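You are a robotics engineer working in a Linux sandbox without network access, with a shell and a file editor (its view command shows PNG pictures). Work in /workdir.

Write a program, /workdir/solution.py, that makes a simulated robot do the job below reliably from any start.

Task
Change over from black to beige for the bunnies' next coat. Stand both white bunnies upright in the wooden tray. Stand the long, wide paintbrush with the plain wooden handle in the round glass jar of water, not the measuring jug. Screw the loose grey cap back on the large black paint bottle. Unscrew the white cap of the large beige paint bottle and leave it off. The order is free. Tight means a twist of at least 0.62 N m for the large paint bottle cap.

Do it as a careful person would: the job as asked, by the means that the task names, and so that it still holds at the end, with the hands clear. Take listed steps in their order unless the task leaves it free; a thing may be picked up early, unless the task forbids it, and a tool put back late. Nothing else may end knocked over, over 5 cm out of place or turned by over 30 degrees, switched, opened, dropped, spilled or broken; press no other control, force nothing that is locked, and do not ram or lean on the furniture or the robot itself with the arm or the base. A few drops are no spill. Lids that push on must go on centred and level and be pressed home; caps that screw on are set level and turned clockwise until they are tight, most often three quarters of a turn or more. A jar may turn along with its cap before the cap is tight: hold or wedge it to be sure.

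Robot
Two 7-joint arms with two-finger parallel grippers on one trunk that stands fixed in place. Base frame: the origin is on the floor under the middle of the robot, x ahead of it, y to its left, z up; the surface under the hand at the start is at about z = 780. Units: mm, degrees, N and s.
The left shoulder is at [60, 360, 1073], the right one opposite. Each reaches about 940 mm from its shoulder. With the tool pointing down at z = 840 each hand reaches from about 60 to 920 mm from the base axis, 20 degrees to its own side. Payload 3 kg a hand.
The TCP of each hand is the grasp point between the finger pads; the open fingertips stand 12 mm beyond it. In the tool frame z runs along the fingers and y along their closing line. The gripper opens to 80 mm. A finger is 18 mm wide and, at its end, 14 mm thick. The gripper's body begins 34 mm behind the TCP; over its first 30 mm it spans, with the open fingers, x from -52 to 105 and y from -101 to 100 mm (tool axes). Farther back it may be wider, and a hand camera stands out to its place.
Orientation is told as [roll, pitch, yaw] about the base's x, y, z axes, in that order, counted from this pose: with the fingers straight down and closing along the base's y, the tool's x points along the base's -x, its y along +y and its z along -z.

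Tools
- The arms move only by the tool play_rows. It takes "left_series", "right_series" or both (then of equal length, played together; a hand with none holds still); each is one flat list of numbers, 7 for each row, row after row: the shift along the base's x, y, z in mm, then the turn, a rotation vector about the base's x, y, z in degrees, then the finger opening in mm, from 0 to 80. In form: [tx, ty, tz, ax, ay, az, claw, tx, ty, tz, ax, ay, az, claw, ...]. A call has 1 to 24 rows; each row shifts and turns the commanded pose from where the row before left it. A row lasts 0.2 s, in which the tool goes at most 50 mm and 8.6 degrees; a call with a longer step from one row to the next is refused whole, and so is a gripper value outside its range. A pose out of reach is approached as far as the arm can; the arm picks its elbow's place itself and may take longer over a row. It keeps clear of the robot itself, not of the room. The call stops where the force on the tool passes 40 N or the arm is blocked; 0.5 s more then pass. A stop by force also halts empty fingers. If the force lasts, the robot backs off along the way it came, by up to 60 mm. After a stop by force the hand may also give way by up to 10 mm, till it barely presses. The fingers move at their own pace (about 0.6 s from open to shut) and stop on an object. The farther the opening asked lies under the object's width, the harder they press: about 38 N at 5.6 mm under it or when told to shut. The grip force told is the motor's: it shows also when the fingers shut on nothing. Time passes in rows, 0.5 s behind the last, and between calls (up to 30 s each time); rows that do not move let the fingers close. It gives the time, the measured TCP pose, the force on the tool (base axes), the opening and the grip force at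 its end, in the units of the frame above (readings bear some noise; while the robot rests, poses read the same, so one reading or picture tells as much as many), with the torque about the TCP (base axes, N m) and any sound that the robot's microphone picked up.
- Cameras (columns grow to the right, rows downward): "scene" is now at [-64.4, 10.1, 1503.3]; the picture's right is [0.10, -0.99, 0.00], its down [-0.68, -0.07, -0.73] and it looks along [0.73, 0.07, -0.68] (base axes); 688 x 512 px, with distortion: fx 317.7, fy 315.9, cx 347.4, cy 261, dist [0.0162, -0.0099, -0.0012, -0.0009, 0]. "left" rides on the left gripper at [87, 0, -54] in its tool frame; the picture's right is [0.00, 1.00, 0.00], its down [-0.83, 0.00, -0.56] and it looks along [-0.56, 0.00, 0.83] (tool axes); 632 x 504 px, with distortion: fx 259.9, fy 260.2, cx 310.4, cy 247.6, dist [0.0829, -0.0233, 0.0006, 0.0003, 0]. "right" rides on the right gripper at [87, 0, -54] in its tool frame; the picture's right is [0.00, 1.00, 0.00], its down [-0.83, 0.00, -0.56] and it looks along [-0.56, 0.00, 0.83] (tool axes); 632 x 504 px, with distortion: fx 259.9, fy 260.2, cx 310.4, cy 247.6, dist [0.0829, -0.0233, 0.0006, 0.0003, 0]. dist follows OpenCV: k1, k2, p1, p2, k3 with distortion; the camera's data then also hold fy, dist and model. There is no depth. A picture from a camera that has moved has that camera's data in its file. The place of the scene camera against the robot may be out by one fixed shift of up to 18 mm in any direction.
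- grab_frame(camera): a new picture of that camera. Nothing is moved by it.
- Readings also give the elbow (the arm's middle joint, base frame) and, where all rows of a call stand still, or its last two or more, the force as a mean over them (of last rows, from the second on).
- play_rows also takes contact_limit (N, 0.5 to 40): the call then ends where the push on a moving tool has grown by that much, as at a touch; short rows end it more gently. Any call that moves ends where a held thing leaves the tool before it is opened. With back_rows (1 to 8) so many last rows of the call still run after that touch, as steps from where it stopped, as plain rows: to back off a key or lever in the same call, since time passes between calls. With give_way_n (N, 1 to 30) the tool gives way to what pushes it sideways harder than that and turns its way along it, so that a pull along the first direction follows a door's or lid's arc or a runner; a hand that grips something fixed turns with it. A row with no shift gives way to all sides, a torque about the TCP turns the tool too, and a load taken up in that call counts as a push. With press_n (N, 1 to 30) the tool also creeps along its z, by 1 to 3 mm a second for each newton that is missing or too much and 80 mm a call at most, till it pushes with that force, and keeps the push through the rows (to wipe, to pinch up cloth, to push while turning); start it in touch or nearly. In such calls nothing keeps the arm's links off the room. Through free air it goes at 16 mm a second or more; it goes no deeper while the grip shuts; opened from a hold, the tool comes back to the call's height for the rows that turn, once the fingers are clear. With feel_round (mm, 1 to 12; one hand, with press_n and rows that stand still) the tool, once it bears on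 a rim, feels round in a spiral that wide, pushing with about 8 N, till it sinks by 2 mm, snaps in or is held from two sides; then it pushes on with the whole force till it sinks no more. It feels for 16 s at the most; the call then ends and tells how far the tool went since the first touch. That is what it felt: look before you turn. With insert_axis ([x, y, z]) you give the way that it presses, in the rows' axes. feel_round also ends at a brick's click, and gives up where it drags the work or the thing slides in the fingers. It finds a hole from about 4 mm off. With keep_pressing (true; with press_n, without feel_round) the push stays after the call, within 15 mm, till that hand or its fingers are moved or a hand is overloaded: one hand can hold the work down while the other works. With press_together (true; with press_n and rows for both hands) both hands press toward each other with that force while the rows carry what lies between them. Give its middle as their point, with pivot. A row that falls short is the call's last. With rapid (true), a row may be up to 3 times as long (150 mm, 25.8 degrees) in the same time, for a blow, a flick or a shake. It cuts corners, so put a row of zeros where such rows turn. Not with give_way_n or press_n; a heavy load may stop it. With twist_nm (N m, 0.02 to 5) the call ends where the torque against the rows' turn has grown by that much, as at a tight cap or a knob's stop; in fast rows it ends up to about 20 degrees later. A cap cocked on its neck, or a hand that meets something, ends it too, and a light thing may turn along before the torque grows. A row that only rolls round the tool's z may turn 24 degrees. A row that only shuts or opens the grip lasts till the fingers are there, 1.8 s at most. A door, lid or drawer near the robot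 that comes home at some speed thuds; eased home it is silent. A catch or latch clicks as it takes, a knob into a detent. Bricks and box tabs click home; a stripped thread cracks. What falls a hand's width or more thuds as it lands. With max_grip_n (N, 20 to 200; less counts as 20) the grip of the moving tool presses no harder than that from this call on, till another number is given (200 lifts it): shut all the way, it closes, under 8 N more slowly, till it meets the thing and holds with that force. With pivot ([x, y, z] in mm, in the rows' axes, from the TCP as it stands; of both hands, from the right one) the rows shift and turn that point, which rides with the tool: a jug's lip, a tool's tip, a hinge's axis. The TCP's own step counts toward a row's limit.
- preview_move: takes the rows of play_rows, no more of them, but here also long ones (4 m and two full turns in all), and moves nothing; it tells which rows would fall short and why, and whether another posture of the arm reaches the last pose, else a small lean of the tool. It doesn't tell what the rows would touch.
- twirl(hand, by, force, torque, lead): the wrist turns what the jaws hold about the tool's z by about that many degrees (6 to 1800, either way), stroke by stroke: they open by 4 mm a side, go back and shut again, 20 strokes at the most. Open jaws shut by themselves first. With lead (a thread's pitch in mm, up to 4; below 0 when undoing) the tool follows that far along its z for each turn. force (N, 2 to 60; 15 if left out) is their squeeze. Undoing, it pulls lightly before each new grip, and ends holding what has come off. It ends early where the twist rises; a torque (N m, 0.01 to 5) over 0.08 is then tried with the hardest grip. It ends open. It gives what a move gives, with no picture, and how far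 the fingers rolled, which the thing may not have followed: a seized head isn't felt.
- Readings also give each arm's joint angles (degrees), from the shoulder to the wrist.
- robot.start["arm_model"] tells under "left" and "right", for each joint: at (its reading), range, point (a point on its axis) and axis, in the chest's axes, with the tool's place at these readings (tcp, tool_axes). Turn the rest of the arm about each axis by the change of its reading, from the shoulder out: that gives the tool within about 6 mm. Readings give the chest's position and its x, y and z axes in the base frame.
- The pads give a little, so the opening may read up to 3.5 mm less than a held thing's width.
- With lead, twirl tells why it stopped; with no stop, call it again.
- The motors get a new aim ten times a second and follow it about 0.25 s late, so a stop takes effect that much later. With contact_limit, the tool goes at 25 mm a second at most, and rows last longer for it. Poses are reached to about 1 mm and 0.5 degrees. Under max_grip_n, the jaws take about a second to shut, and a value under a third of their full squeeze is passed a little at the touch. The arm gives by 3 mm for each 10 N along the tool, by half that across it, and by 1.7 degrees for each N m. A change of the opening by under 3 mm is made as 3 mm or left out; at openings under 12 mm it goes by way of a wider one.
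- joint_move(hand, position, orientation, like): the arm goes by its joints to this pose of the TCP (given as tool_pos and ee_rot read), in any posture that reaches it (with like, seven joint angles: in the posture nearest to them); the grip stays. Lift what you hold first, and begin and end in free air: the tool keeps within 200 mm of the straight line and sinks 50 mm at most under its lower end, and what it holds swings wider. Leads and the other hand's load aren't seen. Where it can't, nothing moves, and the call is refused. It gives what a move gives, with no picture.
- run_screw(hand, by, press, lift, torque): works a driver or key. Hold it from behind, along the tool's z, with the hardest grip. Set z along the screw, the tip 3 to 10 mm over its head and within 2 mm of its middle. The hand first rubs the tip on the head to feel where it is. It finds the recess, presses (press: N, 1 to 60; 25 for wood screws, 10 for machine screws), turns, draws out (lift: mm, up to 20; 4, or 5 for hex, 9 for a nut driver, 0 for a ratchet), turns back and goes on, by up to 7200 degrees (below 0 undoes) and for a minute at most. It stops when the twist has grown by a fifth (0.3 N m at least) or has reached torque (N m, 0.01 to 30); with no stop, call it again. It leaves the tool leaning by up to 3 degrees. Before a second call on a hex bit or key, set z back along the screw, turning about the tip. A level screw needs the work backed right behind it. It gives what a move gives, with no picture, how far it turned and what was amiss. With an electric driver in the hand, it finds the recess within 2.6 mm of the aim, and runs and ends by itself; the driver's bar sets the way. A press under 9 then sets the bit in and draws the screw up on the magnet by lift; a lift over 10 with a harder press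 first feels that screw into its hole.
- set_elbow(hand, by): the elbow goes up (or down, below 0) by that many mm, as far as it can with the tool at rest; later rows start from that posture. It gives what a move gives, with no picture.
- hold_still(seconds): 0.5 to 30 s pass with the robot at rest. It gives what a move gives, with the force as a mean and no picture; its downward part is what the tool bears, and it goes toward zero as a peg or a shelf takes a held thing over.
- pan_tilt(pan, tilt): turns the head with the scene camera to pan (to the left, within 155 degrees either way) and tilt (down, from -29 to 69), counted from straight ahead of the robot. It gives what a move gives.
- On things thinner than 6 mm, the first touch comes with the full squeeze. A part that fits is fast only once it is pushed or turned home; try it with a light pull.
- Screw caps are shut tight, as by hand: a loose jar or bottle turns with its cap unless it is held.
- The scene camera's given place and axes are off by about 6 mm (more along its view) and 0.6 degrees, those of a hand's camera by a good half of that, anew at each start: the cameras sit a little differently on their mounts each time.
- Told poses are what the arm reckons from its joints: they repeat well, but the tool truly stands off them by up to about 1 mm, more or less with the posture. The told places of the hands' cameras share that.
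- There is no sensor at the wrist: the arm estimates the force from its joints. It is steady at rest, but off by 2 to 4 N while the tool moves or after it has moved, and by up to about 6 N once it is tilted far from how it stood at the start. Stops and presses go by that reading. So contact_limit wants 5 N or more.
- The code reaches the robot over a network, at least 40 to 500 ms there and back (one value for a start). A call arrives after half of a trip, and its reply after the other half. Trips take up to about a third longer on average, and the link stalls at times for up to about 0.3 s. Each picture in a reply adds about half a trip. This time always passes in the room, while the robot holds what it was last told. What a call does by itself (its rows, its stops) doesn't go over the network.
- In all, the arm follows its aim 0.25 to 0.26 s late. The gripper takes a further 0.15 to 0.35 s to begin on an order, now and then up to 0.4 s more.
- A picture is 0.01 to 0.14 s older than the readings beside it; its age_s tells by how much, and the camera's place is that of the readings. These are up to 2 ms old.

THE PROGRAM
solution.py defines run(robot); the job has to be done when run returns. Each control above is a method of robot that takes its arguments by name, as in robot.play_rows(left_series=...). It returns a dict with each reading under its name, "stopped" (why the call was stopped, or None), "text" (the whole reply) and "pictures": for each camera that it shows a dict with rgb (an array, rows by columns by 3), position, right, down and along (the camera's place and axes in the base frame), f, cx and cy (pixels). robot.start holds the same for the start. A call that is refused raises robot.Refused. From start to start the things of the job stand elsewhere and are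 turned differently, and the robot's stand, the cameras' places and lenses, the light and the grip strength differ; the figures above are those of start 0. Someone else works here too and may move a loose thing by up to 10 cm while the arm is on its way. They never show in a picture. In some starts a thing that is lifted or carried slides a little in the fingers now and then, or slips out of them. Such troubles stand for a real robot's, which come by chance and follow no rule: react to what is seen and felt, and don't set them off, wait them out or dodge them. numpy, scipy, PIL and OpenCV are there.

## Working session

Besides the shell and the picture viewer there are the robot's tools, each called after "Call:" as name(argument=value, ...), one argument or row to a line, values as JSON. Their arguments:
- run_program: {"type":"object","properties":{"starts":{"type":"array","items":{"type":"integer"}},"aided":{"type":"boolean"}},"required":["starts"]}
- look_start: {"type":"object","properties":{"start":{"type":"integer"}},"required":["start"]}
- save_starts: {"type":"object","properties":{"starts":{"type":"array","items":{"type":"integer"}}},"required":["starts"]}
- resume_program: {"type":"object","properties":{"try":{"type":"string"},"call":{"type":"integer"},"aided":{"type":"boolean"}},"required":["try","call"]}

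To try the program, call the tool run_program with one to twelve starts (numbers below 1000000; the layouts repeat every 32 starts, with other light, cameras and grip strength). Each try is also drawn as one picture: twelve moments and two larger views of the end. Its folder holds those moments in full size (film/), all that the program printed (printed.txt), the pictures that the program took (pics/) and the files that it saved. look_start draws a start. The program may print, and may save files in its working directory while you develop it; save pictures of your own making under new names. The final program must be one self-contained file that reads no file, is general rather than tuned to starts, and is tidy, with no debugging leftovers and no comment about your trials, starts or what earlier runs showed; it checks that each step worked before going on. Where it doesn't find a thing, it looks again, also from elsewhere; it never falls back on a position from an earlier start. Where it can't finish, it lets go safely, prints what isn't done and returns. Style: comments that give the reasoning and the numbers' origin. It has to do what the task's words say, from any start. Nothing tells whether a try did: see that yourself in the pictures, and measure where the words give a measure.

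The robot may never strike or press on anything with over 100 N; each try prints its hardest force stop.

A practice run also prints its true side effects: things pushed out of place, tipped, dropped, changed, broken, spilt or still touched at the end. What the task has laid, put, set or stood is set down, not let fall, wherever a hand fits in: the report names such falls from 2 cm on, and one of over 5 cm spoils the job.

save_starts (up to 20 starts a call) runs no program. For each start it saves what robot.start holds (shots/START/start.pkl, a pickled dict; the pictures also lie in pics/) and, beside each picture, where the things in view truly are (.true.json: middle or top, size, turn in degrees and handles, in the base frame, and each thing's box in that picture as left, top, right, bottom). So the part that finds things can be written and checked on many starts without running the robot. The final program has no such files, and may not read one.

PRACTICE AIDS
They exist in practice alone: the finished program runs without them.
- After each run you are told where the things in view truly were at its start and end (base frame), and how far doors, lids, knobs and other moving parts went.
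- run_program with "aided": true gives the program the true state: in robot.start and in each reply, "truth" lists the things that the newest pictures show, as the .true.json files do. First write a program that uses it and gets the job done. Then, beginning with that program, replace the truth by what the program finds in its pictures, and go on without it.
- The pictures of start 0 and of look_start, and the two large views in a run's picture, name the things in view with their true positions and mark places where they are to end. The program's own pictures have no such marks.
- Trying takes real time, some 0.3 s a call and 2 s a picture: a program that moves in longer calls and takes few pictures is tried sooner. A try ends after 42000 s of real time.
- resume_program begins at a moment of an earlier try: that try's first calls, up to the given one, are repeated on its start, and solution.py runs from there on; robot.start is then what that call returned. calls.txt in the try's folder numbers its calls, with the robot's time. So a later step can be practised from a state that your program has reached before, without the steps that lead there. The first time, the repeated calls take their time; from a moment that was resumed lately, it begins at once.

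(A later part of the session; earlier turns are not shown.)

View /tmp/ends070b.png

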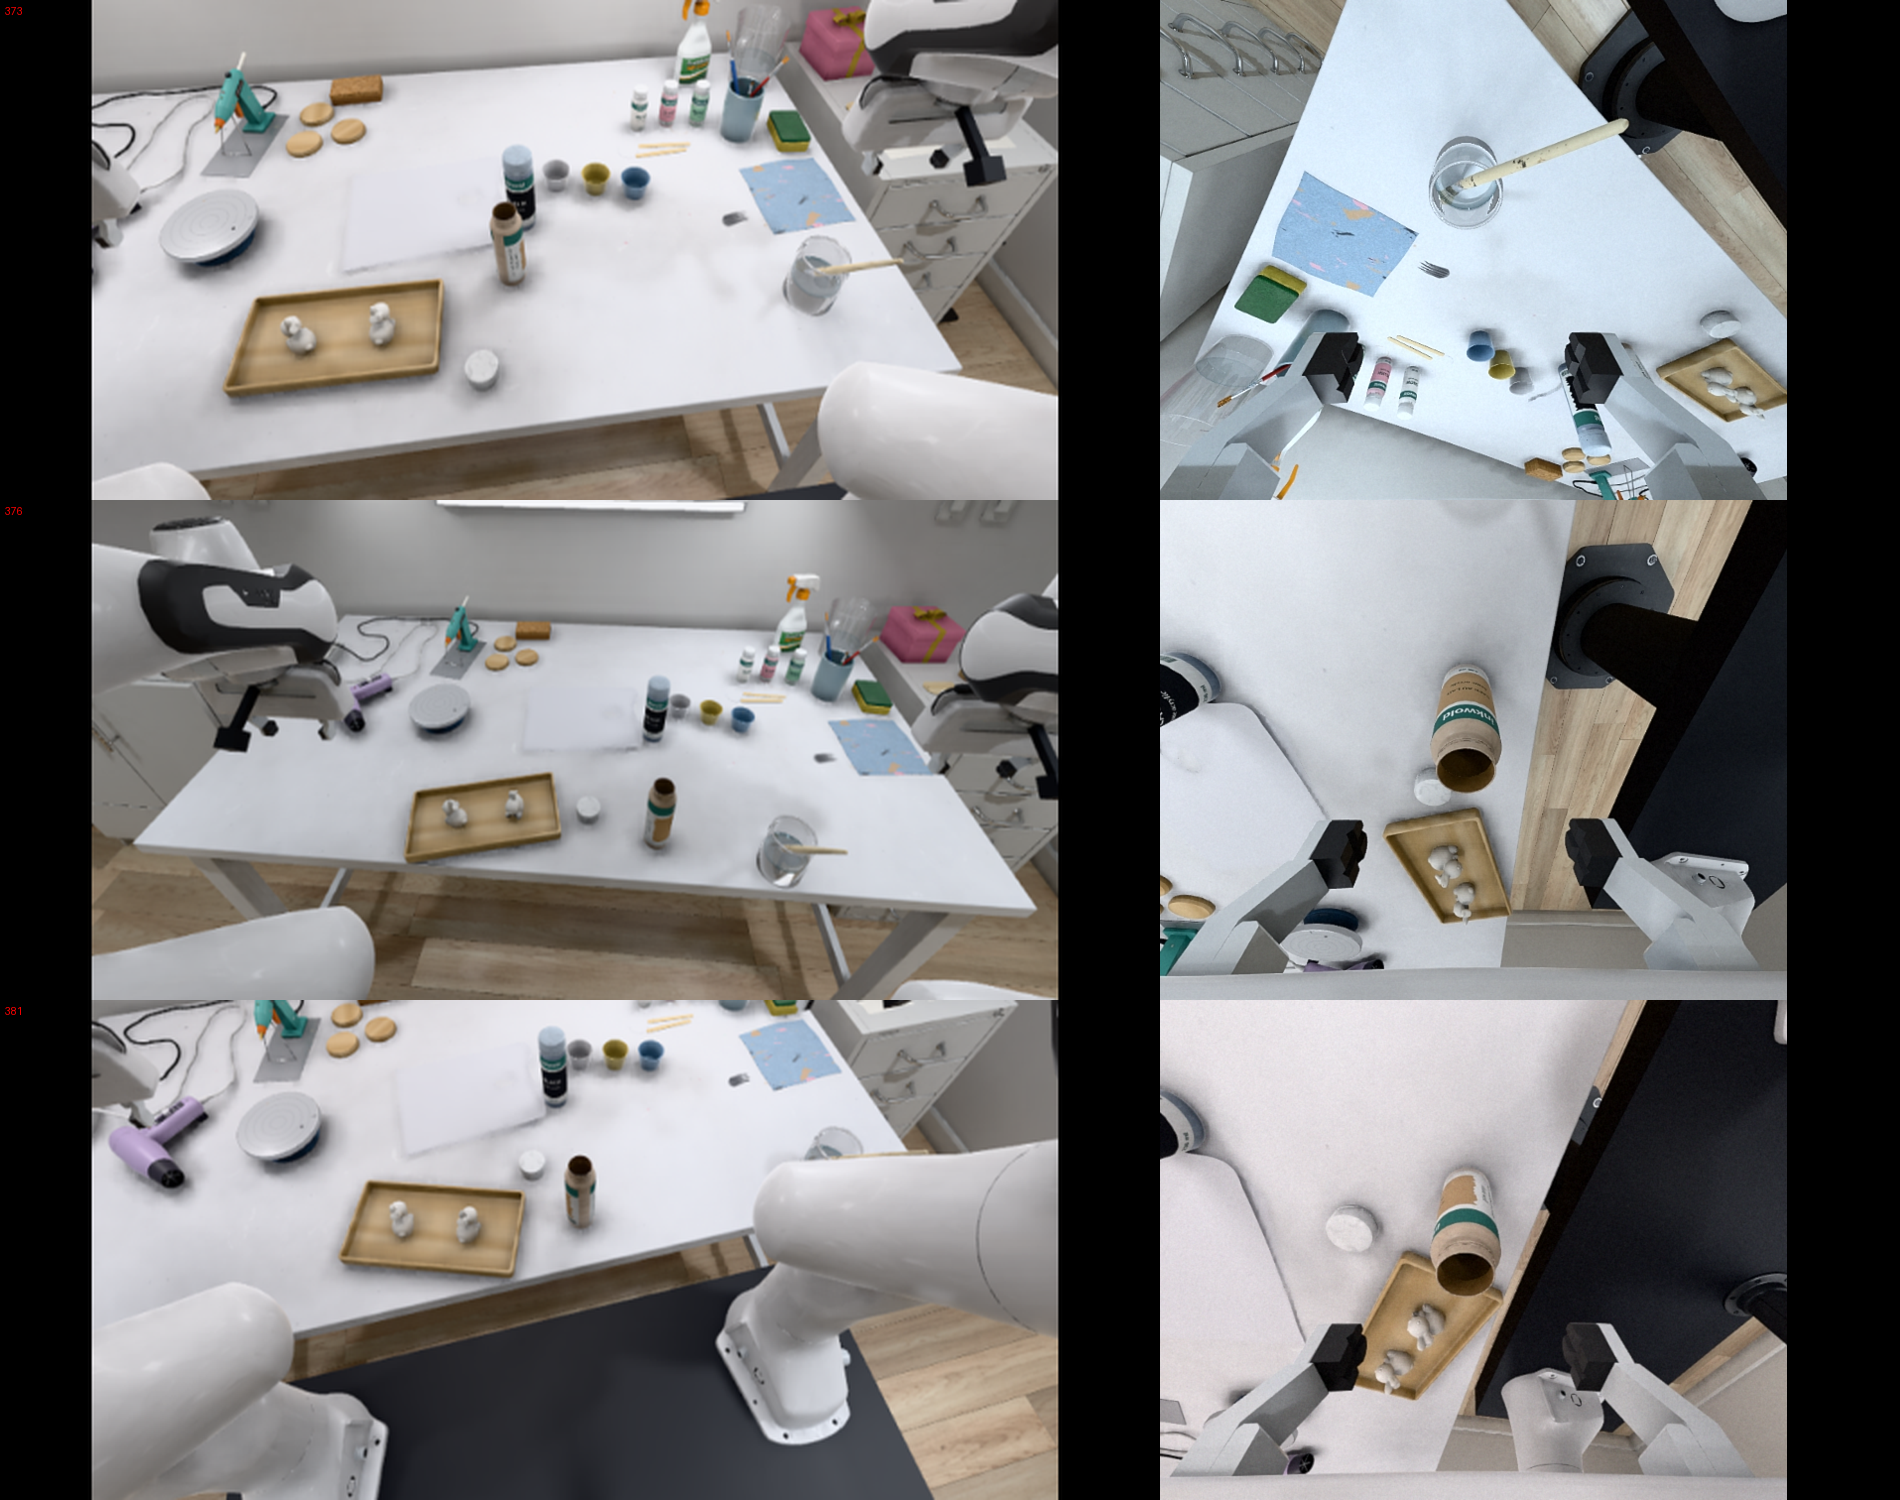

